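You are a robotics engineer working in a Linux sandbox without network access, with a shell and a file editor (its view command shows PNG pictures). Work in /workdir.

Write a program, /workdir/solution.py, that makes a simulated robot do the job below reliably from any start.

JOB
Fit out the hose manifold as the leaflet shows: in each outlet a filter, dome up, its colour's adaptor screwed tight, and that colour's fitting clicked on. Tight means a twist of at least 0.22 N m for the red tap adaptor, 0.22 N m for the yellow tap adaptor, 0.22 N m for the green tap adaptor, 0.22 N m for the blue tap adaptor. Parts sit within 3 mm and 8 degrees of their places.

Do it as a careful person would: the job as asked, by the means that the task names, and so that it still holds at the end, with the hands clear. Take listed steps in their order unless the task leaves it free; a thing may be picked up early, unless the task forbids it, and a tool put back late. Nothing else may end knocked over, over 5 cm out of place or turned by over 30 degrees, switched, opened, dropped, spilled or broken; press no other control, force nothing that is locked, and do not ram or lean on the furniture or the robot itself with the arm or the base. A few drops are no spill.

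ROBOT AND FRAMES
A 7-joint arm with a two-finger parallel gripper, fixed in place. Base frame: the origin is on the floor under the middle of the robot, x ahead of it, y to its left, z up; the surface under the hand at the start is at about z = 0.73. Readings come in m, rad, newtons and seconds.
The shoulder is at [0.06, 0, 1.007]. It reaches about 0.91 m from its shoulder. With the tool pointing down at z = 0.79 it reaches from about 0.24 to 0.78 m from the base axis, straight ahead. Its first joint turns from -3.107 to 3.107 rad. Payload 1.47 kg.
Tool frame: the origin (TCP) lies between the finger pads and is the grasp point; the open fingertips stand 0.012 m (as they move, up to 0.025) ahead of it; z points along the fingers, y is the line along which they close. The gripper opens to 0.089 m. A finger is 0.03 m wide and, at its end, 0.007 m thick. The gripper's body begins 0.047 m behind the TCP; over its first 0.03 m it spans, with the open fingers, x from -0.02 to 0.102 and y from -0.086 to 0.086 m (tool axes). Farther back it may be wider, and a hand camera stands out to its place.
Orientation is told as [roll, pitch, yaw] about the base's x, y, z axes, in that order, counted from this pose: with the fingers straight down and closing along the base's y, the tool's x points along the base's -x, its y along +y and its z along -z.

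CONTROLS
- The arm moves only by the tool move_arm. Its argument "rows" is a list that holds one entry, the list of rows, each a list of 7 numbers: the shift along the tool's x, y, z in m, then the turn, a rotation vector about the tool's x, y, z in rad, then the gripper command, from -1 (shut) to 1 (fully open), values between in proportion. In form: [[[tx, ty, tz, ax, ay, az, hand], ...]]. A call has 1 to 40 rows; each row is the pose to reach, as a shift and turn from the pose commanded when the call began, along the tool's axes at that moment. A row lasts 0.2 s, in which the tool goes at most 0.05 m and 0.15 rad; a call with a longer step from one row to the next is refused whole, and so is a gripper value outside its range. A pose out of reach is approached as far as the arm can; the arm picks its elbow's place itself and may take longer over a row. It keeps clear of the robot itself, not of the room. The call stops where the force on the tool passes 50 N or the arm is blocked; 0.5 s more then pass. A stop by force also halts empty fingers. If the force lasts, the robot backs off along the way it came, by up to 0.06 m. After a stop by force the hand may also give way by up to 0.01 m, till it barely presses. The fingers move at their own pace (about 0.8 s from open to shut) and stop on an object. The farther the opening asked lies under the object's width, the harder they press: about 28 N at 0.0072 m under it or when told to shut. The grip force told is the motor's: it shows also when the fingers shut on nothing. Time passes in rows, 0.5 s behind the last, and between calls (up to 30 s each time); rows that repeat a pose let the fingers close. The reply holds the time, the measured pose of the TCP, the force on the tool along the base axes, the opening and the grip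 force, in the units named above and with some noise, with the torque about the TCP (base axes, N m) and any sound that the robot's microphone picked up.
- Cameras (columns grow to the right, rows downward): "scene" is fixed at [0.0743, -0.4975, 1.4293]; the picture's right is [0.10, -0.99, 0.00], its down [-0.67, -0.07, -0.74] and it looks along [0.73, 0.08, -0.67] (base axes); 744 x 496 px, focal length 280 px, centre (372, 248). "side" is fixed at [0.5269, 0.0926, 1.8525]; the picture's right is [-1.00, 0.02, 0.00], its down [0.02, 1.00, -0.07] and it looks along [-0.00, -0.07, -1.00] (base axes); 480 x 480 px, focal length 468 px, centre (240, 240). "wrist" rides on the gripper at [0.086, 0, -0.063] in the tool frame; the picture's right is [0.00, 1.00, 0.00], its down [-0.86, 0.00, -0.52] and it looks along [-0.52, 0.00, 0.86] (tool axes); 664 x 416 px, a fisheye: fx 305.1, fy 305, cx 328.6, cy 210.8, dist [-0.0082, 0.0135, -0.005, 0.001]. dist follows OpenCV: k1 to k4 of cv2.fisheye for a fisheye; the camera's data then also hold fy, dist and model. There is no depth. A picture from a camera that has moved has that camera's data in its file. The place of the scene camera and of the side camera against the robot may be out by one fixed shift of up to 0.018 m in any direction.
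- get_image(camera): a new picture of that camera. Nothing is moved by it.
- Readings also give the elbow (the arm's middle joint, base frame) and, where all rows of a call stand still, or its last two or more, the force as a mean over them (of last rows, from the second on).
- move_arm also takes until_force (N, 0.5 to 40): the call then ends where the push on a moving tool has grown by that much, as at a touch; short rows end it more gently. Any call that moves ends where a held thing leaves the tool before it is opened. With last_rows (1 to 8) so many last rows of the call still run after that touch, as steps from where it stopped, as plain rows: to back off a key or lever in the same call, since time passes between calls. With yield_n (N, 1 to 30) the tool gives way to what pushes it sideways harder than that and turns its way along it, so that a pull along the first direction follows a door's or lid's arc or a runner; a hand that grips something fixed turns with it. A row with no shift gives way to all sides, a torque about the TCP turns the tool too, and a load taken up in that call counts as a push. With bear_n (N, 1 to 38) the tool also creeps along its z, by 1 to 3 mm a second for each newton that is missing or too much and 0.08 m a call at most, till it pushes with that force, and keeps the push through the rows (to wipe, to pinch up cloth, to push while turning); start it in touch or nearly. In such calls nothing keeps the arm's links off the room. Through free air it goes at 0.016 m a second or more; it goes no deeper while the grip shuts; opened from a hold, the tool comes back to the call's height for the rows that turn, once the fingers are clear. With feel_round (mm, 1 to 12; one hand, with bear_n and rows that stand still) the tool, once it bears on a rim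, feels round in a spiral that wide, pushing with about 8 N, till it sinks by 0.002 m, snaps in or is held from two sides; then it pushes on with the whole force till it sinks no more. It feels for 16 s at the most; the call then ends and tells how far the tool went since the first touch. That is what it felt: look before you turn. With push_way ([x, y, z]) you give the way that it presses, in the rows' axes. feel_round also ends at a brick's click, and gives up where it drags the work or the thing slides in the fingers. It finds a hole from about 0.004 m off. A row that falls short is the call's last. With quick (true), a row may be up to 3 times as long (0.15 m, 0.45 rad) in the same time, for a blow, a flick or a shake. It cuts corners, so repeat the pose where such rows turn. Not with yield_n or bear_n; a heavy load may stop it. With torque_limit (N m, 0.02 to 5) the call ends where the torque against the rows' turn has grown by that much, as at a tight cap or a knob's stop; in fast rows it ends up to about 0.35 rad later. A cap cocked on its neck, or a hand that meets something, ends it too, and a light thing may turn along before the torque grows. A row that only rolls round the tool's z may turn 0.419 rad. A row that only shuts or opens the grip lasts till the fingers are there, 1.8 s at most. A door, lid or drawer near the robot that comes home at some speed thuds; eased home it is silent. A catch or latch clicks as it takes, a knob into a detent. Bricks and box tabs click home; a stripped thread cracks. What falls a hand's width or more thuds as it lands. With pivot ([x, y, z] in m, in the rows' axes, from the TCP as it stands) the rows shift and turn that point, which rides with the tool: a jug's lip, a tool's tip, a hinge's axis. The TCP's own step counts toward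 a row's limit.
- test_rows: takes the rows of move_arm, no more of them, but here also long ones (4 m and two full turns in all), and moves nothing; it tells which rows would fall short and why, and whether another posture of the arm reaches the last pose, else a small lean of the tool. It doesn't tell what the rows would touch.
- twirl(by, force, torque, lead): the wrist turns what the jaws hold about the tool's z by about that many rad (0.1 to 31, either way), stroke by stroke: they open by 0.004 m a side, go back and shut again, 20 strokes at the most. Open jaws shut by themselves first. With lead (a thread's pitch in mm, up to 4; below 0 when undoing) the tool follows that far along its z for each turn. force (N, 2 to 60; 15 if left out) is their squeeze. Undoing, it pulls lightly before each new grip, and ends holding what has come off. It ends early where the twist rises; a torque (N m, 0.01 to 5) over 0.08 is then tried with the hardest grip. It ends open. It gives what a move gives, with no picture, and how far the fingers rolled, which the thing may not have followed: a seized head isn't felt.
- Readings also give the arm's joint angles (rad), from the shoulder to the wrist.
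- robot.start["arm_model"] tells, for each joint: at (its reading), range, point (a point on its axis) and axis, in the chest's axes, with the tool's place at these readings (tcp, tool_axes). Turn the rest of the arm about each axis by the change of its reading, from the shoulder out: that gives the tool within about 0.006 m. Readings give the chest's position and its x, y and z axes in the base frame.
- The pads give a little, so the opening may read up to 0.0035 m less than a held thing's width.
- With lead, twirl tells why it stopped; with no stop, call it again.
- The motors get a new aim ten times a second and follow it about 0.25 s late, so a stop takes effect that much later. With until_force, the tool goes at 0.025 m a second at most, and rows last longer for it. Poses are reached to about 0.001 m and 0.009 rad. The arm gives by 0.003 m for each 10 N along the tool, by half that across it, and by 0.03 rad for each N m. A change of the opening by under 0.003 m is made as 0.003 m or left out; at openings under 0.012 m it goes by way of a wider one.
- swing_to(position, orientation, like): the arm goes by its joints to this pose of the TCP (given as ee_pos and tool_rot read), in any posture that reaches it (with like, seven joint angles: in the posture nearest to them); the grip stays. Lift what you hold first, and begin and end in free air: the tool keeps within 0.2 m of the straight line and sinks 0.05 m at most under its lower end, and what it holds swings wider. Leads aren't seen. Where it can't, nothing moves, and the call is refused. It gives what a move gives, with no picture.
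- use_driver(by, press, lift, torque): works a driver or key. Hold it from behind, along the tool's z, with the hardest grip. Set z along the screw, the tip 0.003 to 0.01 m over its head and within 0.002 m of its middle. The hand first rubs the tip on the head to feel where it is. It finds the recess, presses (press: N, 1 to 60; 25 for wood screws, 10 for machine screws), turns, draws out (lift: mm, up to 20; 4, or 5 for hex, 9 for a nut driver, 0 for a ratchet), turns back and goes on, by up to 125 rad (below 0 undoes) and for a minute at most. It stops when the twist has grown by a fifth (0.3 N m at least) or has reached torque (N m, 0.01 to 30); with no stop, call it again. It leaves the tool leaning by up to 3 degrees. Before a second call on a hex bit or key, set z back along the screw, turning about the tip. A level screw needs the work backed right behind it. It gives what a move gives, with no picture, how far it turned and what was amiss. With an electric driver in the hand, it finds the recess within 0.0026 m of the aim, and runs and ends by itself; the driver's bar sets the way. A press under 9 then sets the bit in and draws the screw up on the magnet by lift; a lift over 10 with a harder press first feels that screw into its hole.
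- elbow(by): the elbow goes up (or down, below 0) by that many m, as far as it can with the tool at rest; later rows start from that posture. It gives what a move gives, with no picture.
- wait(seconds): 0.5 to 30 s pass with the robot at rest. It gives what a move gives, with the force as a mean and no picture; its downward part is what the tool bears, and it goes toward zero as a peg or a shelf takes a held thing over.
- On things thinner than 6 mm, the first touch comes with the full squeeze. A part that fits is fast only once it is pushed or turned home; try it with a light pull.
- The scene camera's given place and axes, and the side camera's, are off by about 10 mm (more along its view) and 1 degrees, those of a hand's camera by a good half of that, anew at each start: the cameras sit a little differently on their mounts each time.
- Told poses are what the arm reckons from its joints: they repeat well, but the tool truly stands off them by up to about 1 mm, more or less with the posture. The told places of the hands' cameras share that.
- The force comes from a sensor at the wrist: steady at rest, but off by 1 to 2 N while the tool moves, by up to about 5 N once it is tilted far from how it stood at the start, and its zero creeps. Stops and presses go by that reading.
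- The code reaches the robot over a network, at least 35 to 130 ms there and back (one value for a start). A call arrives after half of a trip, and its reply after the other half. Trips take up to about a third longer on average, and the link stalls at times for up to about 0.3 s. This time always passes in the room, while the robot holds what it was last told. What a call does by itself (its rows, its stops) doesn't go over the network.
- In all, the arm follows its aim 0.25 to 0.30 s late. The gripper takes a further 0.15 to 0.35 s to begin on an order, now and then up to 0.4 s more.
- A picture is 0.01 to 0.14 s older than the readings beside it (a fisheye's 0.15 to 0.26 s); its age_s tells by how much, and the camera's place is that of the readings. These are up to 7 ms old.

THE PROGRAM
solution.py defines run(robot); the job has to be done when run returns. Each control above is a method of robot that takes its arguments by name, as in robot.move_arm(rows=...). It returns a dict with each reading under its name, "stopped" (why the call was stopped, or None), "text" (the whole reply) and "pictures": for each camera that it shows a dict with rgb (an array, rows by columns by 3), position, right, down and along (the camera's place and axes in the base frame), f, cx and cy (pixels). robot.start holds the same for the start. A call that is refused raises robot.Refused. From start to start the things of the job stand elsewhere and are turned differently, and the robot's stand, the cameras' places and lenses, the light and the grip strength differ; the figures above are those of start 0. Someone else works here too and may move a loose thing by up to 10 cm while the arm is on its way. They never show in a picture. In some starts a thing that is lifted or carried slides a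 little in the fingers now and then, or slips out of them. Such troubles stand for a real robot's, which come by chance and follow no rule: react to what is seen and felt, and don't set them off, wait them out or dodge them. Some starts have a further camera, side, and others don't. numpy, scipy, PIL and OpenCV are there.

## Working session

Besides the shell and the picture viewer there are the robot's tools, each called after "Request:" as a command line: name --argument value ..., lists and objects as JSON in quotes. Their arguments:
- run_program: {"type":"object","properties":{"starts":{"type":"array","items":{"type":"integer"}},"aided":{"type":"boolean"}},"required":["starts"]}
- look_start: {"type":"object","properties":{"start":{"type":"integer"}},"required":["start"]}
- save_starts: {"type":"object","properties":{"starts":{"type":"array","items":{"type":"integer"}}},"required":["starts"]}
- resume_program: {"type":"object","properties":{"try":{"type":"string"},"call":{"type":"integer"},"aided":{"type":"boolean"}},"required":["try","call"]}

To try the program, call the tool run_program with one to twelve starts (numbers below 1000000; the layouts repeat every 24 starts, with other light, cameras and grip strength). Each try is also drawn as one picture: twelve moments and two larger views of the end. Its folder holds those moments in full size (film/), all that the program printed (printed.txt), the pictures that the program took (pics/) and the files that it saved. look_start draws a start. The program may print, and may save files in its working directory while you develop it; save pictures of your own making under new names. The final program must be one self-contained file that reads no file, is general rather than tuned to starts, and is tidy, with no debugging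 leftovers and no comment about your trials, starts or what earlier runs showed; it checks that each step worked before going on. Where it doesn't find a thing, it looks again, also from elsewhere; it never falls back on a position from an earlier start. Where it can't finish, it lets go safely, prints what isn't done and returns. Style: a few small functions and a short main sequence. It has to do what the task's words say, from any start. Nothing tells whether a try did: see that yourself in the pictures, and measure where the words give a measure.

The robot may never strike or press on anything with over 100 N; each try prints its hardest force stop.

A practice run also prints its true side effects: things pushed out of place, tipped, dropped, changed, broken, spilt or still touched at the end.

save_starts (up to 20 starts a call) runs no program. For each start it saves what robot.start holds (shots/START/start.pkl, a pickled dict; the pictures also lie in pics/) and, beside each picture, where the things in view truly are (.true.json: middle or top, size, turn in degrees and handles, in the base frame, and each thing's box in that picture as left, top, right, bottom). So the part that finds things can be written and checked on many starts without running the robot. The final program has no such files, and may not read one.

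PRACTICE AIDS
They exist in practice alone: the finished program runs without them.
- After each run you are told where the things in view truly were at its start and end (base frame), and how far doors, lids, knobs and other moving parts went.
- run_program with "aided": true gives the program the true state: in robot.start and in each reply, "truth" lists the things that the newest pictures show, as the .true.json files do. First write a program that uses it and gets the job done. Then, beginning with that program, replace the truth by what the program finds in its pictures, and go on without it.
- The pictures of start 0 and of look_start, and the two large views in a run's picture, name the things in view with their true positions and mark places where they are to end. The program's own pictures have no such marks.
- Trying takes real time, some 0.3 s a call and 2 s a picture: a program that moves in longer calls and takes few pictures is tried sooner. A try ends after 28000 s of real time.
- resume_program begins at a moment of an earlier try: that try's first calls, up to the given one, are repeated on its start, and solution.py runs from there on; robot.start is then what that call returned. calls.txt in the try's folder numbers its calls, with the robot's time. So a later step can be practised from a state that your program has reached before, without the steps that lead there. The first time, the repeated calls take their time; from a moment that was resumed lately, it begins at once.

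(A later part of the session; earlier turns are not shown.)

```bash
cd /workdir && cat src/e_job.py
```

```text
# ---------------------------------------------------------------- getting about and looking

def travel(arm, scene, goal):
    """Swings to the posture by the lowest way that keeps clear of everything."""
    for height in (0, 0.03, 0.06, 0.1, 0.15, 0.22):
        stops = np.array([arm.q, goal])
        if height:
            p, R = arm.model.forward(stops)[:2]
            raised = arm.model.solve(p + height * (UP - 0.4 * unit(p * [1, 1, 0])), R, near=stops)[0]
            stops = np.vstack([stops[0], raised, stops[1]])
        q = np.vstack([np.linspace(a, b, 40) for a, b in zip(stops, stops[1:])])
        room = scene.hand_room(*arm.model.forward(q)[:2], arm.opening, held=arm.held, headroom=0.04)
        room = np.minimum(room, scene.clearance(*arm.model.arm_spheres(q)))
        if room.min() > min(0.015, room[0], room[-1]) - 0.002:
            for stop in stops[1:]:
                expect_free(arm.swing(stop))
            return
    raise Trouble("no free way there")


def expect_free(stopped):
    if stopped:
        raise Trouble(f"a move was stopped: {stopped}")


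def views_of(arm, scene, place, distance, stances, count, apart=0.0):
    """Pictures of the place from the first few stances (heading, lean, roll) that are free and differ enough."""
    R = np.array([tool_axes(*stance) for stance in stances])
    sights = R @ CAMERA_SIGHT
    p = place - distance * sights - R @ CAMERA_AT
    q, usable = arm.model.solve(p, R)
    usable &= scene.hand_room(p, R, FULL_OPENING, held=arm.held, headroom=0.04) > 0.008
    usable &= scene.clearance(*arm.model.arm_spheres(q)) > 0.008
    views = []
    while usable.any() and len(views) < count:
        k = usable.argmax()
        if arm.held is None and arm.asked < FULL_OPENING:
            arm.grip(FULL_OPENING)
        travel(arm, scene, q[k])
        views.append(arm.look())
        usable &= angle_between(sights, sights[k]) >= apart
        usable[k] = False
    return views


def first_sight(arm):
    """The scene as it looks from high over the table, before the camera is calibrated."""
    views = []
    for heading, x, y in ((-0.5, 0.52, -0.05), (0.5, 0.52, 0.15), (0.3, 0.4, 0.25), (-0.3, 0.4, -0.1), (0, 0.42, 0.05)):
        R = tool_axes(heading, 0.6 if x > 0.5 else 0.35)
        expect_free(arm.swing(arm.model.solve([x, y, 1.17] - R @ CAMERA_AT, R)[0][0]))
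        views.append(arm.look())
        board = find_board(views, TABLE_Z + BOARD_SIZE[2]) if len(views) > 1 else None
        if board is not None:
            balance_colours(views, board)
            manifold = find_manifold(views, board.p[2])
            if manifold is not None:
                return Scene(board, manifold, far_side(board), board.p[1] + np.array([-0.55, 0.55])), views
    raise Trouble("the board and the manifold were not found")


def calibrate(arm, scene):
    """Finds the camera's true mount from pictures of the manifold taken from all round."""
    ring = [(0, 0.4, 0), (0, 0, 0), (1.57, 0.2, 0.2), (2.4, 0.45, 0.2), (3.14, 0.6, 0), (-2.4, 0.45, -0.2), (-1.57, 0.2, -0.2)]
    sightings = []
    for turn, distance in ((0.0, 0.22), (0.5, 0.25), (-0.5, 0.28)):
        stances = np.array(ring) + [bearing(-scene.manifold.R[:, 1]) + turn, 0, 0]
        views = views_of(arm, scene, scene.manifold.world([0, -0.015, 0.04]), distance, stances, len(ring))
        sightings += [(view, seen) for view in views for seen in [sight_manifold(scene.manifold, view)] if seen]
        if len(sightings) >= 5:
            manifold, misfit = solve_mount(sightings, scene.board.p[2])
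            if misfit < 0.6:
                scene.manifold = manifold
                return
            sightings = []
    raise Trouble("the hand camera could not be calibrated")


def sweep(arm, scene, shift=0.0):
    """Pictures of the whole board and the table round it."""
    views = []
    for dx, dy, lean in [(0.03, dy, 0.62) for dy in (-0.33, -0.11, 0.11, 0.33)] + [(-0.15, dy, 0.45) for dy in (0.28, 0, -0.28)]:
        stances = [(shift * 4 + turn, lean, 0) for turn in (0, 0.4, -0.4)]
        views += views_of(arm, scene, scene.board.p + [dx, dy + shift, 0], 0.35, stances, 1)
    return views


def set_up(arm):
    scene, first_views = first_sight(arm)
    calibrate(arm, scene)
    views = sweep(arm, scene)
    scene.board = find_board(first_views + views, scene.board.p[2]) or scene.board
    balance_colours(views, scene.board)
    scene.leaflet, scene.ends = find_leaflet(views, scene.board), find_table_ends(first_views + views, scene.board)
    scene.parts = find_parts(scene, views)
    return scene


def inspect(arm, scene, part):
    """Looks closely at the part and corrects the scene; gives what is really there, or None."""
    stances = [(bearing(part.p) + turn, lean, roll) for turn in (0, 0.6, -0.6, 1.3, -1.3)
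               for lean, roll in ((0.5, 0.28), (0.5, -0.28), (0.15, 0), (0.8, 0.25), (0.8, -0.25), (0.5, 0))]
    views = views_of(arm, scene, part.p, 0.19, stances, 2, 0.4) or views_of(arm, scene, part.p, 0.28, stances, 2, 0.4)
    scene.parts.remove(part)
    if not views:
        return None
    score, seen = recognise(scene, views, part.colour, part.p, 14)
    if score < 0.5:
        log('nothing', part, part.p, round(score, 2), views[0].index)
        return None
    log('inspect', seen, round(score, 2), seen.p, seen.axis, views[0].index)
    scene.parts = [seen] + [other for other in scene.parts if np.linalg.norm(other.p - seen.p) > 0.02]
    return seen


def steepest(views, place):
    """The two pictures that show the place most nearly from above."""
    around = place + circle(0.03, 0.0, 6)[0]
    return sorted(views, key=lambda view: -view.shows(around, 0.006).mean() * unit(view.eye.p - place)[2])[:2]


def find_parts(scene, views):
    """All loose parts that the pictures show, the clearest first."""
    xs, ys = np.arange(0.24, 0.98, 0.003), np.arange(scene.ends[0] + 0.04, scene.ends[1] - 0.04, 0.003)
    spots = colour_spots(views, xs, ys, scene.board.p[2] + 0.008, [scene.manifold, scene.leaflet])
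    found = [recognise(scene, steepest(views, place), colour, place, 5) for colour, place in spots]
    parts = []
    for score, part in sorted(found, key=lambda item: -item[0]):
        if score > 0.35 and all(np.linalg.norm(part.p - other.p) > 0.02 for other in parts):
            parts.append(part)
    return parts


def locate(arm, scene, kind, colour):
    """A loose part of that kind, freshly seen from close by; the table is searched again if need be."""
    for shift in (None, 0.0, 0.08, -0.08):
        if shift is not None:
            scene.parts = find_parts(scene, sweep(arm, scene, shift))
        for part in sorted(scene.parts, key=lambda part: (part.kind is not kind, np.linalg.norm(part.p[:2]))):
            if part.colour == colour and part in scene.parts:
                seen = inspect(arm, scene, part)
                if seen is not None and seen.kind is kind:
                    return seen
    raise Trouble(f"the {Part(kind, colour, UP, UP)} was not found")


def track_manifold(scene, views):
    """Corrects the manifold's place by these pictures; tells whether they show it there."""
    old = scene.manifold
    seen = Manifold(old.p, old.R, old.fitted)
    found = refine(seen, views, [0.003, 0.003, 0.0005, 0.002, 0.002, 0.02], reaches=(6, 4, 2, 2)) > 0.5
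    scene.manifold = seen if found else old
    return found


def relocate_manifold(arm, scene):
    for distance in (0.3, 0.38):
        stances = [(bearing(scene.manifold.p) + turn, lean, 0) for turn, lean in ((0, 0.5), (1.2, 0.3), (-1.2, 0.3), (0, 0.2))]
        views = views_of(arm, scene, scene.manifold.p, distance, stances, 3)
        seen = find_manifold(views, scene.board.p[2])
        if seen is not None:
            seen.fitted = scene.manifold.fitted
            if refine(seen, views, [0.005] * 3 + [0.03] * 3) > 0.5:
                scene.manifold = seen
                return
    raise Trouble("the manifold was not found again")


# ---------------------------------------------------------------- handling

def lower(arm, p, R, slow=0.007):
    """Lines up over the pose and goes down till something is touched; tells how far above the pose that was."""
    expect_free(arm.move(np.r_[p[:2], arm.p[2]], R, step=0.012))
    if not arm.move(p + slow * UP, step=0.005, until_force=5):
        arm.move(p - 0.006 * UP, step=0.001, until_force=3)
    return arm.p[2] - p[2]


def squeeze(arm, width):
    """Grips a thing that wide, a filter more lightly than the rest."""
    arm.grip(width - min(0.012, 0.4 * width))
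    return arm.gripping


def close_on(arm, width):
    if not squeeze(arm, width) or abs(arm.opening - width + 0.0005) > 0.0035:
        raise Trouble(f"the fingers stopped at {arm.opening:.4f} instead of {width:.4f}")


def pick(arm, scene, part, grasp):
    travel(arm, scene, grasp.q)
    arm.grip(grasp.opening)
    view, seen = arm.look(), part.at(part.p, part.axis)
    share = refine(seen, [view], [0.002, 0.002, 1e-6, 1e-3, 1e-3, 0.03], reaches=(5, 3, 2))
    log('pick', part, (seen.p - part.p) * 1000, round(share, 2), round(likeness(seen, [view], [scene.manifold]), 2), view.index)
    if share < 0.47 or likeness(seen, [view], [scene.manifold]) < 0.25:
        raise Trouble(f"the {part} has moved")
    p = grasp.p + seen.p - part.p
    expect_free(arm.move(p + 0.04 * grasp.way, grasp.R))
    expect_free(arm.move(p, grasp.R, step=0.005, until_force=6))
    close_on(arm, grip_width(part.kind))
    held = seen.seen_from(arm.tool)
    arm.held = held.at(held.p * [1, 0, 1], held.axis * [1, 0, 1])
    scene.parts.remove(part)
    expect_free(arm.move(arm.p + HOVER * grasp.way, step=0.015))


def sight_held(arm, view):
    """Corrects where the held part sits in the fingers; tells whether it has slid or turned in them."""
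    if not arm.gripping:
        raise Trouble(f"the {arm.held} was lost")
    if arm.held.kind is FILTER:
        return False
    expected, pinch = arm.held.carried_by(view.tool), view.tool.R[:, 1]
    axes = np.c_[unit(np.cross(pinch, UP)), pinch, unit(UP - pinch * pinch[2])]
    pivot = expected.foot + expected.axis * np.mean(expected.kind.grip[:2])

    def rated(part, play):
        share = refine(part, [view], [0.005 * play, 0.001, 0.002, 0.01, play, 0.01], axes, reaches=(7, 4, 2, 2))
        return share + likeness(part, [view], []), part

    score, part = rated(expected.at(expected.p, expected.axis), 0.005)
    trials = [expected.at(pivot + rot(turn * pinch) @ (expected.p - pivot) - slide * UP, rot(turn * pinch) @ expected.axis)
              for slide, turn in grid([0, 0.004, 0.008], np.linspace(-0.75, 0.75, 7))]
    other_score, other = max((rated(trial, 0.2) for trial in trials), key=lambda result: result[0])
    log('held', arm.held, arm.held.p, arm.held.axis, *[f'| {s:.2f} {(x.seen_from(view.tool).p - arm.held.p) * 1000} {angle_between(x.axis, expected.axis):.2f}' for s, x in ((score, part), (other_score, other))], view.index)
    part = other if other_score > score + 0.12 else part
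    arm.held = part.seen_from(view.tool)
    return np.linalg.norm(part.p - expected.p) > 0.002 or angle_between(part.axis, expected.axis) > 0.08


def let_go(arm, opening):
    arm.grip(opening)
    arm.held = None
    expect_free(arm.move(arm.p + HOVER * UP, step=0.015))


def put_down(arm, scene, landing):
    travel(arm, scene, landing.q)
    sight_held(arm, arm.look())
    opening = grip_width(arm.held.kind) + 0.021
    R = turn_onto(landing.R @ arm.held.axis, landing.part.axis) @ landing.R
    p = landing.part.p - R @ arm.held.p
    if scene.hand_room(p, R, opening) < -0.003:
        R, p = landing.R, landing.part.p - landing.R @ arm.held.p
    log('put', lower(arm, p, R))
    scene.parts.insert(0, arm.held.carried_by(arm.tool))
    let_go(arm, opening)


def relay(arm, scene, part):
    """Moves the part to a free spot, standing it up if that can be done in one go."""
    grasp, landing = plan_move(scene, arm.model, part)
    log('relay', part, part.p, part.axis, 'tool z', grasp.R[:, 2], '->', landing.part.p, landing.part.axis, landing.R[:, 2])
    pick(arm, scene, part, grasp)
    put_down(arm, scene, landing)


def fetch(arm, scene, kind, colour):
    """Takes up a part of that kind from straight above."""
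    for _ in range(6):
        part = locate(arm, scene, kind, colour)
        grasp = top_grasp(scene, arm.model, part)
        if grasp is not None:
            return pick(arm, scene, part, grasp)
        relay(arm, scene, part)
    raise Trouble(f"the {part} would not stand up")


def slide_manifold(arm, scene, target):
    manifold = scene.manifold
    along = bearing(manifold.R[:, 0])
    turn = rotvec(target.R @ yawed(along).T)[2]
    heading = min((along, along + np.pi), key=lambda h: -np.cos(h + turn / 2 - bearing(manifold.p)))
    R, middle = tool_axes(heading), UP * (0.024 + fingertip(BAR_WIDTH))
    arm.grip(BAR_WIDTH + 0.025)
    travel(arm, scene, arm.model.solve(manifold.world(middle) + HOVER * UP, R)[0][0])
    if not track_manifold(scene, [arm.look()]):
        raise Trouble("the manifold has moved")
    expect_free(arm.move(scene.manifold.world(middle), R, step=0.005, until_force=8))
    close_on(arm, BAR_WIDTH)
    stopped = arm.move(target.world(middle), yawed(turn) @ R, step=0.006, turn=0.04)
    scene.manifold = Manifold(arm.p - middle, yawed(rotvec(arm.R @ R.T)[2] + along), manifold.fitted)
    let_go(arm, BAR_WIDTH + 0.025)
    expect_free(stopped)
    relocate_manifold(arm, scene)


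def steady_manifold(arm, scene):
    """Slides the manifold wholly onto the board, where pressing on it won't tip it."""
    for _ in range(6):
        target, in_the_way = plan_slide(scene)
        if target is None:
            return
        log('slide', scene.manifold.p, bearing(scene.manifold.R[:, 0]), target.p, bearing(target.R[:, 0]), [str(p) for p in in_the_way])
        if in_the_way:
            scene.reserved = [target]
            part = inspect(arm, scene, in_the_way[0])
            if part is not None:
                relay(arm, scene, part)
            scene.reserved = []
        else:
            slide_manifold(arm, scene, target)
    raise Trouble("the manifold would not go onto the board")


def recover(arm, scene):
    """Empties and frees the hand after a step went wrong."""
    scene.reserved = []
    clear = np.r_[arm.p[:2], max(arm.p[2], scene.board.p[2] + 0.15)]
    if arm.held is None or not arm.gripping or arm.move(clear, step=0.005, until_force=10):
        arm.held = None
        arm.grip(min(FULL_OPENING, arm.opening + 0.012))
        arm.move(clear, step=0.005, until_force=10)
    else:
        sight_held(arm, arm.look())
        put_down(arm, scene, plan_landing(scene, arm.model, arm.held, arm.tool))
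    relocate_manifold(arm, scene)
```

```bash
cd /workdir && cat src/f_fit.py; cat dev_hook.py; cat t9.py
```

```text
# ---------------------------------------------------------------- fitting

THREAD_PITCH_MM = 1.8
TWIST, FINAL_TWIST = 0.3, 0.45
PUSH = 36.0
SEARCH = np.vstack([np.zeros(3), -circle(0.0012, 0, 4)[0], -circle(0.0023, 0, 6)[0]])


def stance_over(arm, scene, colour, p):
    """The hand's axes and posture for working at p on that outlet, with the manifold across the picture."""
    manifold, turns = scene.manifold, np.radians(np.arange(-180, 180, 15))
    R = tool_axes(bearing(-manifold.R[:, 1]) + turns)
    q, cost = workable(scene, arm.model, np.tile(p + 0.012 * UP, (len(R), 1)), R, UP, 0.055, rise=0.03)
    best = np.argmin(cost + 0.6 * np.abs(np.sin(turns)) - 0.1 * np.cos(turns))
    if not np.isfinite(cost[best]):
        raise Trouble(f"no room to work on the {colour} outlet")
    return R[best], q[best]


def place_in_outlet(arm, scene, colour, slack):
    """Lowers the held part into its outlet, trying round about till it stops less than `slack` short of home."""
    home = scene.manifold.home(arm.held.kind, colour)
    R, q = stance_over(arm, scene, colour, home.carried_by(scene.manifold).p + UP * arm.held.p[2])
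    travel(arm, scene, q)
    view = arm.look()
    if sight_held(arm, view):
        raise Trouble(f"the {arm.held} has shifted in the fingers")
    if not track_manifold(scene, [view]):
        raise Trouble("the manifold has moved")
    p = home.carried_by(scene.manifold).p - R @ arm.held.p
    clear = scene.manifold.top(OUTLET_X[colour]) - home.kind.home + 0.003
    for offset in SEARCH @ R.T:
        short = lower(arm, p + offset, R, clear)
        log('short', home.kind.name, (offset @ R * 1000).round(1), round(short * 1000, 1))
        if short < slack:
            scene.unchecked = home
            return
        expect_free(arm.move(np.r_[arm.aim.p[:2], p[2] + clear]))
    raise Trouble(f"the {arm.held} would not go into its place")


def check_seat(arm, scene, colour):
    """Looks whether the part last put in sits at its place."""
    home = scene.unchecked
    place = home.carried_by(scene.manifold).p
    stances = [(bearing(-scene.manifold.R[:, 1]) + turn, lean, 0) for lean in (0.35, 0.0) for turn in (0, np.pi, 0.8, -0.8)]
    stances.sort(key=lambda stance: np.cos(stance[0] - bearing(place)) < -0.6)
    views = views_of(arm, scene, place, 0.19, stances, 2, 0.3)
    track_manifold(scene, views)
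    seen = home.carried_by(scene.manifold)
    share = refine(seen, views, [0.001] * 3 + [0.02] * 3, reaches=(3, 2, 2), screens=[scene.manifold])
    seen = seen.seen_from(scene.manifold)
    log('seat', seen, (seen.p - home.p) * 1000, seen.axis, round(share, 2), views[0].index)
    if share < (0.58 if home.kind is FILTER else 0.45) or np.linalg.norm(seen.p - home.p) > 0.003 or seen.axis[2] < 0.99:
        raise Trouble(f"the {seen} is not at its place")


def drop_filter(arm, scene, colour):
    place_in_outlet(arm, scene, colour, slack=0.009)
    let_go(arm, 0.034)


def twirl(arm, way, torque):
    """Turns the adaptor in or out till the twirl stops of itself; tells why it did, and how far it went."""
    turned, stopped = 0.0, None
    while not stopped and turned < 30:
        reply = arm.call("twirl", by=18 * way, force=20, torque=torque, lead=THREAD_PITCH_MM * way)
        turned, stopped = turned + abs(reply["fingers rolled"]), reply["stopped"]
        log('twirl', turned, stopped)
    return str(stopped), turned


def screw_adaptor(arm, scene, colour):
    place_in_outlet(arm, scene, colour, slack=0.008)
    arm.held = None
    stopped, turned = twirl(arm, 1, TWIST)
    if "torque asked" not in stopped or turned < 10:
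        raise Trouble("the adaptor did not get tight on its seat")
    log('final', arm.call("twirl", by=0.4, force=20, torque=FINAL_TWIST, lead=THREAD_PITCH_MM)['fingers rolled'], arm.reply['stopped'], arm.heard)
    let_go(arm, 0.056)


def press(arm):
    """Pushes straight down, harder and harder, till there is a snap; then eases off."""
    arm.heard, steps, force = "", [], np.zeros(3)
    while not arm.heard and force[2] < PUSH and len(steps) < 14:
        steps.append(np.r_[np.r_[0.0003 * force[:2], -0.003] @ arm.R, 0, 0, 0])
        expect_free(arm.rows([steps[-1]] * 3))
        force = np.array(arm.reply["mean force"])
        log('press', force, arm.heard)
    arm.rows(-np.cumsum(steps[::-1], 0))


def holds_fast(arm):
    """Whether the gripped part resists a light pull."""
    height = arm.p[2]
    arm.rows([[0, 0, -0.003, 0, 0, 0]] * 4)
    pull, given = -arm.reply["mean force"][2], arm.p[2] - height
    log('pull', pull, given)
    arm.rows([[0, 0, 0.003, 0, 0, 0]] * 2)
    return pull > 2 and given < 0.0015


def click_fitting(arm, scene, colour):
    kind = arm.held.kind
    place_in_outlet(arm, scene, colour, slack=0.005)
    grip, R, foot = arm.p, arm.aim.R, arm.held.carried_by(arm.tool).foot
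    shoulder, opening = (0.031, 0.0185) if kind is REDUCER else (kind.length, 0.01)
    top = foot + UP * (shoulder + fingertip(opening))
    for _ in range(3):
        let_go(arm, grip_width(kind) + 0.02)
        arm.grip(opening)
        log('top', lower(arm, top, R))
        press(arm)
        expect_free(arm.move(grip + HOVER * UP, R, step=0.015))
        arm.grip(grip_width(kind) + 0.02)
        expect_free(arm.move(grip, R, step=0.005, until_force=6))
        close_on(arm, grip_width(kind))
        if holds_fast(arm):
            return let_go(arm, grip_width(kind) + 0.02)
    raise Trouble(f"the {kind.name} would not click on")


def take_out(arm, scene, colour):
    """Takes whatever sits badly in the outlet back to the table; tells if it is a fitting that holds after all."""
    part = scene.unchecked.carried_by(scene.manifold)
    kind, width = part.kind, grip_width(part.kind)
    p = part.foot + UP * (max(kind.tips, RIM_Z + 0.001 - kind.home) + fingertip(width))
    R, q = stance_over(arm, scene, colour, p)
    arm.grip(width + 0.02)
    travel(arm, scene, q)
    lower(arm, p + 0.006 * UP * (kind is not FILTER), R)
    if squeeze(arm, width):
        if kind is ADAPTOR:
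            twirl(arm, -1, 1.5 * FINAL_TWIST)
        elif kind is not FILTER and holds_fast(arm):
            let_go(arm, width + 0.02)
            return True
        arm.held = part.at([0, 0, fingertip(width) + kind.tips - kind.length / 2], -UP)
    scene.unchecked = None
    recover(arm, scene)
    return False


def fit(arm, scene, kind, colour):
    """Fits one part; what goes wrong on the way is put right and tried again. Tells whether it is in."""
    insert = drop_filter if kind is FILTER else screw_adaptor if kind is ADAPTOR else click_fitting
    for attempt in range(10):
        try:
            if attempt:
                recover(arm, scene)
            if scene.unchecked is None or not take_out(arm, scene, colour):
                steady_manifold(arm, scene)
                fetch(arm, scene, kind, scene.manifold.home(kind, colour).colour)
                insert(arm, scene, colour)
                check_seat(arm, scene, colour)
            scene.manifold.fitted.append(scene.unchecked)
            scene.unchecked = None
            return
        except Trouble as trouble:
            print(f"{colour} outlet, {kind.name}: {trouble}")
            log('TROUBLE', trouble)
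    raise Trouble("it was tried ten times")


def withdraw(arm):
    """Leaves the hand open and clear above the table."""
    if arm.held is not None and arm.gripping:
        arm.move(arm.p - 0.2 * UP, step=0.005, until_force=3)
    arm.grip(FULL_OPENING if arm.opening > 0.07 else arm.opening + 0.015)
    arm.move(np.r_[0.85 * arm.p[:2], TABLE_Z + 0.3] if arm.p[2] > TABLE_Z + 0.15 else arm.p + 0.12 * UP, until_force=15)


def run(robot):
    arm = Arm(robot)
    to_do = [(kind or FITTING[colour], colour) for kind in (FILTER, ADAPTOR, None) for colour in COLOURS]
    try:
        scene = set_up(arm)
        while to_do:
            checkpoint(str(12 - len(to_do)), arm, scene)
            fit(arm, scene, *to_do[0])
            to_do.pop(0)
        print("All four outlets are fitted out.")
    except Trouble as trouble:
        print(f"Stopped, as {trouble}. Not done:", ", ".join(f"{kind.name} ({colour} outlet)" for kind, colour in to_do))
    withdraw(arm)


# ---- dev only
import pickle as _pk, time as _time
np.set_printoptions(precision=4, suppress=True, linewidth=160)
_look = Arm.look
_count = [0]
def _logged_look(self):
    v = _look(self)
    _pk.dump(dict(told=(v.told.p, v.told.R), tool=(v.tool.p, v.tool.R), opening=v.opening, mount=v.mount.copy(), balance=v.balance.copy(), q=self.q,
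                  jpg=cv2.imencode('.png', v.rgb)[1], focal=v.focal, centre=v.centre, bend=v.bend, t=self.reply['t'], truth=self.reply.get('truth')), open(f'view{_count[0]:03d}.pkl', 'wb'))
    v.index = _count[0]
    _count[0] += 1
    return v
Arm.look = _logged_look

import io as _io
_KINDS = {k.name: k for k in (FILTER, ADAPTOR, COUPLER, REDUCER, END_STOP)}
def _enc(o):
    if isinstance(o, Kind): return ('kind', o.name)
    if isinstance(o, (Body, Scene)): return ('obj', type(o).__name__, {k: _enc(v) for k, v in o.__dict__.items()})
    if isinstance(o, list): return ('list', [_enc(x) for x in o])
    return ('raw', o)
def _dec(e):
    if e[0] == 'kind': return _KINDS[e[1]]
    if e[0] == 'list': return [_dec(x) for x in e[1]]
    if e[0] == 'raw': return e[1]
    o = object.__new__(globals()[e[1]]); o.__dict__.update({k: _dec(v) for k, v in e[2].items()}); return o
_calls = [0]
_call = Arm.call
_log = open('log.txt', 'w')
def log(*a): print(*a, file=_log, flush=True)
def _logged_call(self, control, aim=None, **a):
    _calls[0] += 1
    r = _call(self, control, aim, **a)
    if control != 'wait':
        extra = {k: v for k, v in a.items() if k not in ('rows', 'position', 'orientation', 'like')}
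        log(_calls[0] + _count[0], control, len(a['rows'][0]) if 'rows' in a else '', extra or '', 't', r['t'], np.array(r['ee_pos']), 'w', r['gripper_width'], 'F', np.array(r['ft_force']).round(1), 'g', r['finger_force'], (r['stopped'] or '')[:60], r.get('heard', ''))
    return r
Arm.call = _logged_call
def checkpoint(name, arm, scene):
    _pk.dump((arm.mount, arm.balance, arm.asked, _enc(arm.held), _enc(scene)), open(f'cp_{name}.pkl', 'wb'))
    log('CHECKPOINT', name, 'call', _calls[0] + _count[0])
def restore(arm, path):
    m, b, arm.asked, h, s = _pk.load(open(path, 'rb')); arm.mount[:] = m; arm.balance[:] = b; arm.held = _dec(h)
    s = _dec(s); s.__dict__.setdefault('unchecked', None); return s
from dev import *
import lib
sc=cp('007_start14','seen'); M=model(14)
sc.parts=[p for p in sc.parts if p is not None]
part=[p for p in sc.parts if p.colour=='red' and p.kind is ADAPTOR][0]
print(part.p,part.axis,sc.leaflet.p,sc.leaflet.R[:,1],sc.leaflet.size,sc.board.p,sc.board.inset(part.p), sc.leaflet.distance(part.p))
print([(str(p),p.p.round(3)) for p in sc.parts if np.linalg.norm(p.p-part.p)<0.12])
def n(): 
    o=side_grasps(sc,M,part); return len(o),[(round(c,2),round(np.degrees(s)),g.R[:,2].round(2)) for c,s,g in o[:3]]
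print('all',n())
keep=sc.parts; sc.parts=[part]; print('no neighbours',n())
L=sc.leaflet; sc.leaflet=Leaflet(L.p+[1,0,0],L.R,0.42); print('no leaflet either',n()); sc.parts=keep; print('no leaflet',n())
for d in (0.005,0.01,0.02):
    sc.leaflet=Leaflet(L.p+[d,0,0],L.R,0.42); print(d,n())
sc.leaflet=L
for a,b,_,seen in pickle.load(open(f'runs/007_start14/rec.pkl','rb')):
    seen=dec(seen)
    if seen is not None and np.linalg.norm(seen.p-part.p)<0.01:
        vs=load_views('007_start14',only=range(a,b))
        ims=[]
        for v in vs:
            im=draw(v,[part],k=1.3,g=1.0)
            for u in v.project(L.world(grid([0],np.linspace(-.5,.5,60)*L.size[1],[0,0.03]))): cv2.circle(im,tuple((u*1.3).astype(int)),2,(255,0,0),-1)
            ims.append(im)
        sheet(ims,2,'v/a.png')
```

```bash
cd /workdir && cat src/c_vision.py; cat dev.py; cat build.sh ed.py lg.sh
```

```text
# ---------------------------------------------------------------- pictures

# hue from, hue to (degrees) and least saturation, once the board is balanced to its own colour
HUES = {"red": (-25, 14, 0.33), "yellow": (37, 65, 0.56), "green": (80, 170, 0.22), "blue": (190, 255, 0.33)}
BOARD_RGB = np.array([1.0, 0.8, 0.57])


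class View:
    """A picture of the hand camera. All share its mount (a shift and turn off the told place) and colour balance."""

    def __init__(self, picture, mount, balance, tool, opening):
        self.mount, self.balance, self.tool, self.opening = mount, balance, tool, opening
        self.told = Body(picture["position"], rot(rotvec(np.c_[picture["right"], picture["down"], picture["along"]])))
        self.focal = np.array([picture["f"], picture["fy"]])
        self.centre = np.array([picture["cx"], picture["cy"]]) - 0.5
        self.bend = np.r_[np.asarray(picture["dist"])[::-1], 1.0]
        self.rgb = picture["rgb"]
        self.size = np.array(self.rgb.shape[1::-1])

    @property
    def eye(self):
        return Body(self.told.world(self.mount[:3]), self.told.R @ rot(self.mount[3:]))

    def project(self, points):
        x = self.eye.local(points)
        off_axis = np.arctan2(np.hypot(x[..., 0], x[..., 1]), x[..., 2])[..., None]
        return unit(x[..., :2]) * off_axis * np.polyval(self.bend, off_axis ** 2) * self.focal + self.centre

    def rays(self, pixels):
        x = (pixels - self.centre) / self.focal
        off_axis = bent = np.linalg.norm(x, axis=-1, keepdims=True)
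        for _ in range(3):
            off_axis = bent / np.polyval(self.bend, off_axis ** 2)
        return np.concatenate([unit(x) * np.sin(off_axis), np.cos(off_axis)], -1) @ self.eye.R.T

    def on_level(self, pixels, z):
        rays = self.rays(pixels)
        return self.eye.p + rays * (z - self.eye.p[2]) / np.minimum(rays[..., 2:], -1e-3)

    def shows(self, points, margin=0.001):
        """Which points are inside the picture and not behind a finger."""
        pixels = self.project(points)
        seen = np.all((pixels > 6) & (pixels < self.size - [7, 40]), -1)
        seen &= np.linalg.norm((pixels - self.centre) / self.focal, axis=-1) < 1.0
        eye, tip, face = self.tool.local(self.eye.p), fingertip(self.opening), self.opening / 2
        way = self.tool.local(points) - eye + 1e-9
        for low, high in (([-0.015, face, tip - 0.02], [0.015, face + 0.008, tip]),
                          ([-0.015, face, tip - 0.05], [0.015, face + 0.016, tip - 0.015]),
                          ([-0.018, face, -0.1], [0.018, face + 0.045, tip - 0.043])):
            for mirror in (np.ones(3), np.array([1, -1, 1])):
                a, b = ((np.array(low) - margin) * mirror - eye) / way, ((np.array(high) + margin) * mirror - eye) / way
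                seen &= np.minimum(a, b).max(-1) > np.minimum(np.maximum(a, b).min(-1), 0.97)
        return seen

    def hsv(self):
        hsv = cv2.cvtColor(cv2.GaussianBlur(self.rgb * self.balance / 255, (0, 0), 0.7), cv2.COLOR_RGB2HSV)
        hsv[..., 0] = (hsv[..., 0] + 60) % 360 - 60
        return hsv

    def masks(self):
        """For each colour, and for grey and black, which pixels show it."""
        hue, saturation, value = cv2.split(self.hsv())
        masks = {colour: (hue > low) & (hue < high) & (saturation > least) & (value > 0.06)
                 for colour, (low, high, least) in HUES.items()}
        plain = ~masks["green"] & ~masks["blue"] & ~masks["red"]
        around = cv2.medianBlur((200 * value).astype(np.uint8), 81) / 200
        masks["black"] = plain & (saturation < 0.4) & (value < 0.62 * around)
        masks["grey"] = plain & ((saturation < 0.25) | (hue > 80)) & (value > 0.5 * around)
        return {colour: mask.astype(np.float32) for colour, mask in masks.items()}

    def free_of(self, screens):
        """The pixels that show none of these bodies."""
        mask = np.ones(self.rgb.shape[:2], np.float32)
        for hull in (hull for screen in screens for hull in screen.hulls()):
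            cv2.fillConvexPoly(mask, cv2.convexHull(np.round(self.project(hull)).astype(np.int32)), 0)
        return mask

    def edges(self, pixels, normals, reach):
        """How far along each normal the best edge lies, and how strong it is."""
        image = cv2.GaussianBlur(self.rgb.astype(np.float32), (0, 0), 0.6)
        image = 1.6 * image - image.mean(2, keepdims=True)
        t = np.arange(-reach - 1, reach + 1.1, 0.5)
        lines = pixels[:, None] + normals[:, None] * t[:, None]
        across = (normals[:, ::-1] * [-1, 1])[:, None]
        profiles = sum(sample(image, lines + k * across, cv2.INTER_CUBIC) for k in (-1, 0, 1)) / 3
        slope, t = np.linalg.norm(profiles[:, 2:] - profiles[:, :-2], axis=2), t[2:-2]
        before, here, after = slope[:, :-2], slope[:, 1:-1], slope[:, 2:]
        peaks = here * (here >= before) * (here >= after)
        best = np.arange(len(pixels)), np.argmax(peaks * np.exp(-0.75 * (t / reach) ** 2), 1)
        finer = (before - after)[best] / np.minimum((before - 2 * here + after)[best], -1e-6)
        return t[best[1]] + 0.25 * np.clip(finer, -2, 2), peaks[best]


def sample(image, pixels, method=cv2.INTER_LINEAR):
    """The image's values at a two-dimensional array of pixels."""
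    return cv2.remap(image, pixels.astype(np.float32), None, method)


def blobs(mask, least):
    """Middles and areas of the mask's patches."""
    _, _, stats, middles = cv2.connectedComponentsWithStats(mask.astype(np.uint8))
    areas = stats[1:, cv2.CC_STAT_AREA]
    return middles[1:][areas >= least], areas[areas >= least]


def edge_terms(body, view, reach, screens):
    """Per outline point: how its pixel follows the body's pose, its edge's offset and strength."""
    eye = view.eye.p
    points, tangents = body.outline(body.local(eye))
    points, tangents = body.world(points), tangents @ body.R.T
    seen = view.shows(points)
    for screen in screens:
        seen &= ~screen.hides(screen.local(points), screen.local(eye))
    if not seen.any():
        return np.zeros((0, 6)), np.zeros(0), np.zeros(0)
    points, tangents = points[seen], tangents[seen]
    pixels = view.project(points)
    normals = unit(view.project(points + 1e-5 * tangents) - pixels)[:, ::-1] * [-1, 1]
    slopes = np.stack([np.sum((view.project(points + 1e-5 * e) - pixels) * normals, 1) for e in np.eye(3)], 1) * 1e5
    return np.hstack([slopes, np.cross(points - body.p, slopes)]), *view.edges(pixels, normals, reach)


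def refine(body, views, spread, axes=np.eye(3), reaches=(5, 3, 2, 2), screens=()):
    """Moves the body's outline onto the pictures' edges; tells what share of it then lies on one.

    The spread says how far the pose may be off, as shifts and turns along the given axes.
    """
    basis = np.kron(np.eye(2), axes) * spread
    moved = np.zeros(6)
    for reach in reaches:
        J, offsets, strengths = joined([edge_terms(body, view, reach, screens) for view in views])
        if len(offsets) < 20:
            return 0.0
        J, change = J @ basis, np.zeros(6)
        for scale in (reach, reach / 2, reach / 4, reach / 5):
            weights = np.minimum(strengths / 15, 1) ** 2 / (1 + ((offsets - J @ change) / scale) ** 2) / scale
            change = np.linalg.solve(J.T * weights @ J + 8 * np.eye(6), J.T * weights @ offsets - 8 * moved)
        moved += change
        body.p, body.R = body.p + (basis @ change)[:3], rot((basis @ change)[3:]) @ body.R
    return np.mean((np.abs(offsets - J @ change) < 0.9) & (strengths > 3))


def top_view(views, values, z, xs, ys, screens=()):
    """Per-pixel values of several pictures, averaged on a level grid; NaN where none shows it."""
    points = grid(xs, ys, [z]).reshape(len(xs), len(ys), 3)
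    total, weight = 0.0, 0.0
    for view in views:
        pixels = view.project(points)
        share = view.shows(points, 0.006) * sample(view.free_of(screens), pixels) * unit(view.eye.p - points)[..., 2] ** 8
        value = sample(values(view), pixels).reshape(*share.shape, -1)
        total, weight = total + share[..., None] * value, weight + share[..., None]
    return np.squeeze(total / np.where(weight > 0, weight, np.nan))


# ---------------------------------------------------------------- finding the board and the manifold

def find_board(views, z):
    """The rectangle whose inside is yellower than the table round it."""
    cell = 0.005
    xs, ys = np.arange(0.2, 1.05, cell), np.arange(-0.75, 0.85, cell)
    hue = top_view(views, lambda view: view.hsv()[..., 0], z, xs, ys)
    hue = np.nan_to_num(np.clip(hue - np.nanmedian(hue), -7, 7)).astype(np.float32)
    offsets = np.arange(-90, 91) * cell
    best = None
    for yaw in np.radians(np.arange(0, 180, 1.5)):
        inset = Board(np.zeros(3), yawed(yaw)).inset(grid(offsets, offsets, [0])).reshape(len(offsets), -1)
        inner, outer = (inset > 0) & (inset < 0.03), (inset < 0) & (inset > -0.03)
        contrast = cv2.filter2D(hue, -1, inner / inner.sum() - outer / outer.sum(), borderType=cv2.BORDER_CONSTANT)
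        _, score, _, (j, i) = cv2.minMaxLoc(contrast)
        if best is None or score > best[0]:
            best = score, Board([xs[i], ys[j], z], yawed(yaw))
    if best[0] < 2:
        return None
    refine(best[1], views, [0.01, 0.01, 1e-6, 1e-6, 1e-6, 0.02], reaches=(5, 3, 2))
    return best[1]


def balance_colours(views, board):
    points = board.world(grid(np.linspace(-0.36, 0.36, 40), np.linspace(-0.13, 0.13, 15), [0]))
    colours = [sample(view.rgb, view.project(points)[None])[0][view.shows(points, 0.006)] for view in views]
    gains = BOARD_RGB / np.median(np.vstack(colours), 0)
    views[0].balance[:] = gains / gains.mean()


def find_table_ends(views, board):
    """The y at which the table's wood ends on either side of the board; a wall may stand there."""
    ends = []
    for side in (-1, 1):
        ys = board.p[1] + side * (BOARD_SIZE[0] / 2 + np.arange(0.04, 0.3, 0.005))
        saturation = top_view(views, lambda view: view.hsv()[..., 1], TABLE_Z, board.p[0] + np.linspace(-0.15, 0.15, 31), ys)
        profile = np.median(np.nan_to_num(saturation), 0)
        ends.append(ys[np.argmax(np.r_[profile[:-1] < 0.75 * np.median(profile[:12]), True])])
    return ends


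def far_side(board):
    """A stand-in for the leaflet that keeps the hand out of all the room behind the board."""
    return Leaflet([board.p[0] + BOARD_SIZE[1] / 2 + 0.03, board.p[1], TABLE_Z], rot([0, LEAFLET_LEAN, 0]), BOARD_SIZE[0])


def find_leaflet(views, board):
    """The foot edge of the white sheet behind the board."""
    xs = board.p[0] + BOARD_SIZE[1] / 2 + np.arange(-0.03, 0.13, 0.003)
    ys = board.p[1] + np.arange(-0.45, 0.45, 0.003)
    saturation, value = np.moveaxis(top_view(views, lambda view: view.hsv()[..., 1:], TABLE_Z, xs, ys), 2, 0)
    white = (saturation < 0.7 * np.nanpercentile(saturation, 80)) & (value > np.nanpercentile(value, 30))
    white &= (board.inset(grid(xs, ys, [TABLE_Z])) < -0.005).reshape(white.shape)
    white = cv2.morphologyEx(white.astype(np.uint8), cv2.MORPH_OPEN, np.ones((2, 9)))
    columns = np.flatnonzero(white.any(0))
    x, y = xs[white.argmax(0)[columns]], ys[columns]
    best = np.zeros(len(x), bool)
    for i in range(0, len(x) - 50, 3):
        on_line = np.abs(x - x[i] - (y - y[i]) * (x[i + 50] - x[i]) / (y[i + 50] - y[i])) < 0.005
        best = max(best, on_line, key=np.sum)
    if best.sum() < 90:
        return far_side(board)
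    slope, offset = np.polyfit(y[best], x[best], 1)
    middle, width = (y[best].max() + y[best].min()) / 2, max(np.ptp(y[best]), 2 * LEAFLET_SIZE[1] - np.ptp(y[best]))
    return Leaflet([offset + slope * middle - 0.003, middle, TABLE_Z], yawed(-slope) @ rot([0, LEAFLET_LEAN, 0]), width)


def manifold_match(manifold, view, masks, shifts=np.zeros((1, 2))):
    """For each shift in pixels, how well the tags and the bar show their colours."""
    brass = np.maximum(masks["yellow"], (view.rgb.min(2) > 110) & (view.rgb[..., 0] > 215))
    patches = [(masks[c], grid(x + np.linspace(-0.014, 0.014, 5), TAG_Y + np.linspace(-0.007, 0.007, 4), [TAG_Z]))
               for c, x in OUTLET_X.items()]
    patches.append((brass, grid(np.add.outer([-0.07, 0, 0.07], [-0.01, 0, 0.01]).ravel(), [-0.013, 0, 0.013], [BAR_TOP])))
    score = 0.0
    for mask, points in patches:
        pixels = view.project(manifold.world(points))
        score = score + sample(mask, pixels + shifts[:, None]).mean(1) / len(patches)
    return score


def find_manifold(views, z):
    """The best pose that a pair of patches gives, taken for two of the colour tags."""
    best = 0.55, None, None
    for view in views:
        masks = view.masks()
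        spots = {c: view.on_level(blobs(masks[c], 15)[0], z + TAG_Z) for c in ("red", "green", "blue")}
        for first, second in (("red", "blue"), ("red", "green"), ("green", "blue")):
            apart = OUTLET_X[second] - OUTLET_X[first]
            for a, b in ((a, b) for a in spots[first] for b in spots[second]):
                if abs(np.linalg.norm(b - a) / apart - 1) < 0.12:
                    R = yawed(np.arctan2(*(b - a)[1::-1]))
                    manifold = Manifold((a + b) / 2 - R @ [OUTLET_X[first] + apart / 2, TAG_Y, TAG_Z], R)
                    score = manifold_match(manifold, view, masks)[0]
                    if score > best[0]:
                        best = score, manifold, view
    _, manifold, view = best
    if manifold is not None:
        refine(manifold, [view], [0.01, 0.01, 0.005, 0.03, 0.05, 0.05], manifold.R)
    return manifold


def sight_manifold(manifold, view):
    """The manifold as this one picture shows it, up to some centimetres from its supposed place."""
    shifts = grid(np.arange(-44, 45, 2), np.arange(-44, 45, 2))
    score = manifold_match(manifold, view, view.masks(), shifts)
    middle = manifold.world(UP * TAG_Z)
    shift = shifts[score > score.max() - 0.02].mean(0)
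    seen = Manifold(manifold.p + view.on_level(view.project(middle) + shift, middle[2]) - middle, manifold.R, manifold.fitted)
    share = refine(seen, [view], [0.01, 0.01, 0.01, 0.05, 0.05, 0.05], reaches=(9, 6, 4, 3, 2, 2))
    return seen if share > 0.55 else None


def solve_mount(sightings, z):
    """Sets the camera's mount so that the pictures agree on one manifold (at height z, if it is level)."""
    marks = np.vstack([grid(list(OUTLET_X.values()), [0], [SEAT_Z, RIM_Z]),
                       grid(list(OUTLET_X.values()), [TAG_Y - 0.009, TAG_Y + 0.009], [TAG_Z])])
    pixels = [view.project(seen.world(marks)) for view, seen in sightings]
    shown = [view.shows(seen.world(marks)) for view, seen in sightings]
    mount, first = sightings[0][0].mount, sightings[0][1]

    def posed(x):
        return Manifold(first.p + x[6:9], rot(x[9:]) @ first.R)

    def misfit(x, level):
        mount[:] = x[:6]
        points = posed(x).world(marks)
        errors = [(view.project(points) - seen)[used].ravel() for (view, _), seen, used in zip(sightings, pixels, shown)]
        return np.concatenate(errors + [x[:6] * 30, np.full(20, level * 2000 * (posed(x).p[2] - z))])

    x, level = np.r_[mount, np.zeros(6)], False
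    for _ in range(2):
        x = least_squares(misfit, x, loss="soft_l1", f_scale=0.4, x_scale=1e-3, args=(level,)).x
        level = angle_between(posed(x).axis, UP) < 0.02
    return posed(x), np.sqrt(np.mean(misfit(x, False) ** 2))


# ---------------------------------------------------------------- finding the parts

def silhouette(part, view, corner, size):
    """A window of the picture as the part would fill it: 1 for its colour and 2 for grey."""
    window = np.zeros((size, size), np.uint8)
    level = (part.local(view.eye.p) - part.base)[2]
    ring = circle(1.0, 0.0, 16)[0]
    sections = sorted(part.kind.sections, key=lambda s: -max(s[0] - level, level - s[1]))
    points = np.array([[ring * s[2] + UP * s[0], ring * s[3] + UP * s[1]] for s in sections]).reshape(-1, 32, 3)
    for pixels, section in zip(view.project(part.world(points + part.base)) - corner, sections):
        cv2.fillConvexPoly(window, cv2.convexHull(np.round(pixels * 8).astype(np.int32)), 1 + section[4], shift=3)
    return window


class Patch:
    """The colours that a picture shows round a place, to be matched with parts."""

    def __init__(self, view, colour, place, play, screens=()):
        self.view = view
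        scale = view.focal[0] / np.linalg.norm(place - view.eye.p)
        self.size, self.play = int(0.08 * scale), int(play * scale)
        self.rim = np.ones((2 * max(1, round(0.0025 * scale)) + 1,) * 2, np.uint8)
        self.corner = np.round(view.project(place) - self.size / 2)
        span = np.arange(-self.play, self.size + self.play)
        pixels = self.corner + np.stack(np.meshgrid(span, span), -1)
        known = view.shows(view.eye.p + view.rays(pixels) * view.focal[0] / scale, 0.002)
        known = known * sample(view.free_of(screens), pixels)
        masks = view.masks()
        self.grey = sample(masks["grey"], pixels) * known
        self.colour = sample(masks[colour], pixels) * known
        self.known = known

    def match(self, part):
        """How well the part fits at its best shift (1 is perfect), and its middle's pixel then."""
        window = silhouette(part, self.view, self.corner, self.size)
        solid = np.minimum(window, 1)
        rim = (cv2.dilate(solid, self.rim) - solid).astype(np.float32)
        own = (window == 1).astype(np.float32)
        band = solid - own
        gain = cv2.matchTemplate(self.colour, own - band - rim, cv2.TM_CCORR)
        if band.any():
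            gain += cv2.matchTemplate(self.grey, band, cv2.TM_CCORR)
        shown = cv2.matchTemplate(self.known, own + band, cv2.TM_CCORR)
        _, score, _, shift = cv2.minMaxLoc(gain / np.maximum(shown, 0.8 * solid.sum()))
        return score, self.view.project(part.p) + shift - self.play


def meeting_point(views, pixels, z):
    """Where the rays through these pixels meet, leaning to the level z where they say little."""
    A, b = 0.01 * np.outer(UP, UP), 0.01 * UP * z
    for view, pixel in zip(views, pixels):
        ray = view.rays(pixel)
        across = np.eye(3) - np.outer(ray, ray)
        A, b = A + across, b + across @ view.eye.p
    return np.linalg.solve(A, b)


def trial_axes():
    rings = [circle(np.sin(tilt), np.cos(tilt), count)[0] for tilt, count in
             ((0.0, 1), (0.45, 6), (0.95, 12), (np.pi / 2, 20), (2.05, 14), (np.pi, 1))]
    return np.vstack(rings)


def likeness(part, views, screens):
    return np.mean([Patch(view, part.colour, part.p, 0.002, screens).match(part)[0] for view in views])


def recognise(scene, views, colour, place, tries):
    """The part of that colour near the place, with how well it matches the pictures and rests on the ground."""
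    screens = [scene.manifold, scene.leaflet]

    def rated(part, spread, bonus=0.0):
        share = refine(part, views, spread, reaches=(4, 3, 2, 2))
        return (likeness(part, views, screens) + share) / 2 - 20 * scene.gap(part) + bonus, part

    patches = [Patch(view, colour, place, 0.018, screens) for view in views]
    kinds = [FILTER] if colour == "black" else [ADAPTOR, FITTING[colour]]
    trials = []
    for part in (Part(kind, colour, place, axis) for kind in kinds for axis in trial_axes()):
        scores, pixels = zip(*(patch.match(part) for patch in patches))
        part.p = meeting_point(views, pixels, scene.floor(place) + part.depth(part.axis))
        trials.append((np.mean(scores) - 8 * scene.gap(part), part))
    chosen = []
    for _, part in sorted(trials, key=lambda trial: -trial[0]):
        if len(chosen) < tries and not any(c.kind is part.kind and c.axis @ part.axis > 0.94 for c in chosen):
            chosen.append(part)
    results = sorted((rated(part, [0.005] * 3 + [0.25] * 3) for part in chosen), key=lambda result: -result[0])
    best = results[0][1]
    results += [rated(best.at(best.p, way * best.axis), [0.005] * 3 + [0.25] * 3) for way in (1, -1)]
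    for part in [part for _, part in results if part.axis[2] > 0.9][:2]:
        standing = part.at([*part.p[:2], scene.floor(part.p) - part.base[2]], UP)
        results.append(rated(standing, [0.005, 0.005] + [1e-6] * 4, bonus=0.06))
    return max(results, key=lambda result: result[0])


def colour_spots(views, xs, ys, z, screens):
    """Colour and place of each patch on the table that could be a part."""
    names = (*COLOURS, "black")
    maps = top_view(views, lambda view: np.dstack([*map(view.masks().get, names)]), z, xs, ys, screens)
    cell = xs[1] - xs[0]
    spots = []
    for k, colour in enumerate(names):
        mask = cv2.morphologyEx((maps[..., k] > 0.35).astype(np.uint8), cv2.MORPH_CLOSE, np.ones((5, 5)))
        for (j, i), area in zip(*blobs(mask, 1e-4 / cell ** 2)):
            if area * cell ** 2 < 0.005:
                spots.append((colour, np.array([xs[0] + i * cell, ys[0] + j * cell, z])))
    return spots


from lib import *
import pickle,glob,json,time,re
from vis import sheet
np.set_printoptions(precision=4, suppress=True, linewidth=160)
def load_views(run,mount=None,only=None):
    out=[]; bal=np.ones(3,'float32')
    for f in sorted(glob.glob(f'runs/{run}/view*.pkl')):
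        if only is not None and int(f[-7:-4]) not in only: continue
        d=pickle.load(open(f,'rb')); p,R=d['told']
        pic=dict(position=p,right=R[:,0],down=R[:,1],along=R[:,2],f=d['focal'][0],fy=d['focal'][1],cx=d['centre'][0]+.5,cy=d['centre'][1]+.5,dist=d['bend'][:4][::-1],rgb=cv2.imdecode(d['jpg'],1))
        v=View(pic,d['mount'] if mount is None else mount,d.get('balance',bal),Body(*d['tool']),d['opening']); v.d=d; out.append(v)
    return out
def truth(s):
    th={}
    for f in glob.glob(f'shots/{s}/pics/*.true.json'):
        for t in json.load(open(f))['things']: th[(t['name'],tuple(t['centre']))]=t
    return list(th.values())
def draw(v,bodies=(),k=2,g=1.4,crop=None):
    im=cv2.resize(np.clip(v.rgb[...,::-1]*float(g),0,255).astype('uint8'),None,fx=k,fy=k,interpolation=cv2.INTER_CUBIC)
    for b in bodies:
        P=b.world(b.outline(b.local(v.eye.p))[0]); P=P[v.shows(P)]
        for u in v.project(P): cv2.circle(im,tuple(np.round((u+.5)*k-.5).astype(int)),1 if k>1.6 else 0,(255,0,255),-1)
    if crop is not None:
        c=(v.project(crop[0])+.5)*k; im=cv2.getRectSubPix(im,(crop[1],crop[1]),(float(c[0]),float(c[1])))
    return im
_KINDS = {k.name: k for k in (FILTER, ADAPTOR, COUPLER, REDUCER, END_STOP)}
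def dec(e):
    if e[0] == 'kind': return _KINDS[e[1]]
    if e[0] == 'list': return [dec(x) for x in e[1]]
    if e[0] == 'raw': return e[1]
    o = object.__new__(globals()[e[1]]); o.__dict__.update({k: dec(v) for k, v in e[2].items()}); return o
def cp(run,name): return dec(pickle.load(open(f'runs/{run}/cp_{name}.pkl','rb'))[4])
def model(s): return Kinematics(pickle.load(open(f'shots/{s}/start.pkl','rb')))
#!/bin/bash
cd /workdir; cat src/[a-g]_*.py > lib.py; cat lib.py $@ > solution.py
def sub(f,a,b,n=1):
    s=open(f).read(); assert a in s,(f,a); open(f,'w').write(s.replace(a,b) if n==0 else s.replace(a,b,n))
def between(f,a,b,new):
    s=open(f).read(); i=s.index(a); j=s.index(b,i) if b else len(s); open(f,'w').write(s[:i]+new+s[j:])
def add(f,new): open(f,'a').write(new)
A,B,C,D,E,F='src/a_shapes.py','src/b_arm.py','src/c_vision.py','src/d_plan.py','src/e_job.py','src/f_fit.py'
#!/bin/bash
grep -vE "^[0-9]+ (move_arm|swing_to|twirl)" runs/$1/log.txt | cut -c1-${2:-170}
```

```bash
cd /workdir && ./build.sh dev_hook.py && tail -3 solution.py | cut -c1-100; python -c "import ast;ast.parse(open('solution.py').read())"; python t9.py
```

```text
def restore(arm, path):
    m, b, arm.asked, h, s = _pk.load(open(path, 'rb')); arm.mount[:] = m; arm.balance[:] = b; arm.he
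    s = _dec(s); s.__dict__.setdefault('unchecked', None); return s
[ 0.8371 -0.2578  0.7466] [ 0.0104  0.9018 -0.4319] [ 0.8276 -0.0249  0.73  ] [-0.0319  0.9995  0.    ] [0.15 0.42 0.3 ] [ 0.62   -0.0189  0.742 ] -0.05222972044390664 0.023515223200152056
[('green adaptor', array([ 0.761, -0.203,  0.759])), ('red adaptor', array([ 0.837, -0.258,  0.747]))]
all (0, [])
no neighbours (0, [])
no leaflet either (3, [(np.float64(1.72), -90, array([ 0.34, -0.41, -0.85])), (np.float64(1.72), 90, array([ 0.34, -0.41, -0.85])), (np.float64(1.76), -75, array([ 0.32, -0.63, -0.71]))])
no leaflet (3, [(np.float64(1.72), -90, array([ 0.34, -0.41, -0.85])), (np.float64(1.72), 90, array([ 0.34, -0.41, -0.85])), (np.float64(1.77), -75, array([ 0.32, -0.63, -0.71]))])
0.005 (0, [])
0.01 (0, [])
0.02 (0, [])
```

```bash
cd /workdir && for r in runs/012_*; do echo $r $(stat -c %y $r/view000.pkl | cut -c12-19) $(stat -c %y $r/log.txt | cut -c12-19) $(ls $r/view*.pkl | wc -l); done; df -h /workdir | tail -1; du -sh runs; nproc
```

```text
runs/012_start0 15:21:42 16:05:57 280
runs/012_start1 15:21:42 16:19:19 325
runs/012_start3 15:21:40 15:34:44 111
runs/012_start5 15:21:42 15:32:28 86
/dev/vda        252G  2.6G   79G   4% /
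1.2G	runs
2
```

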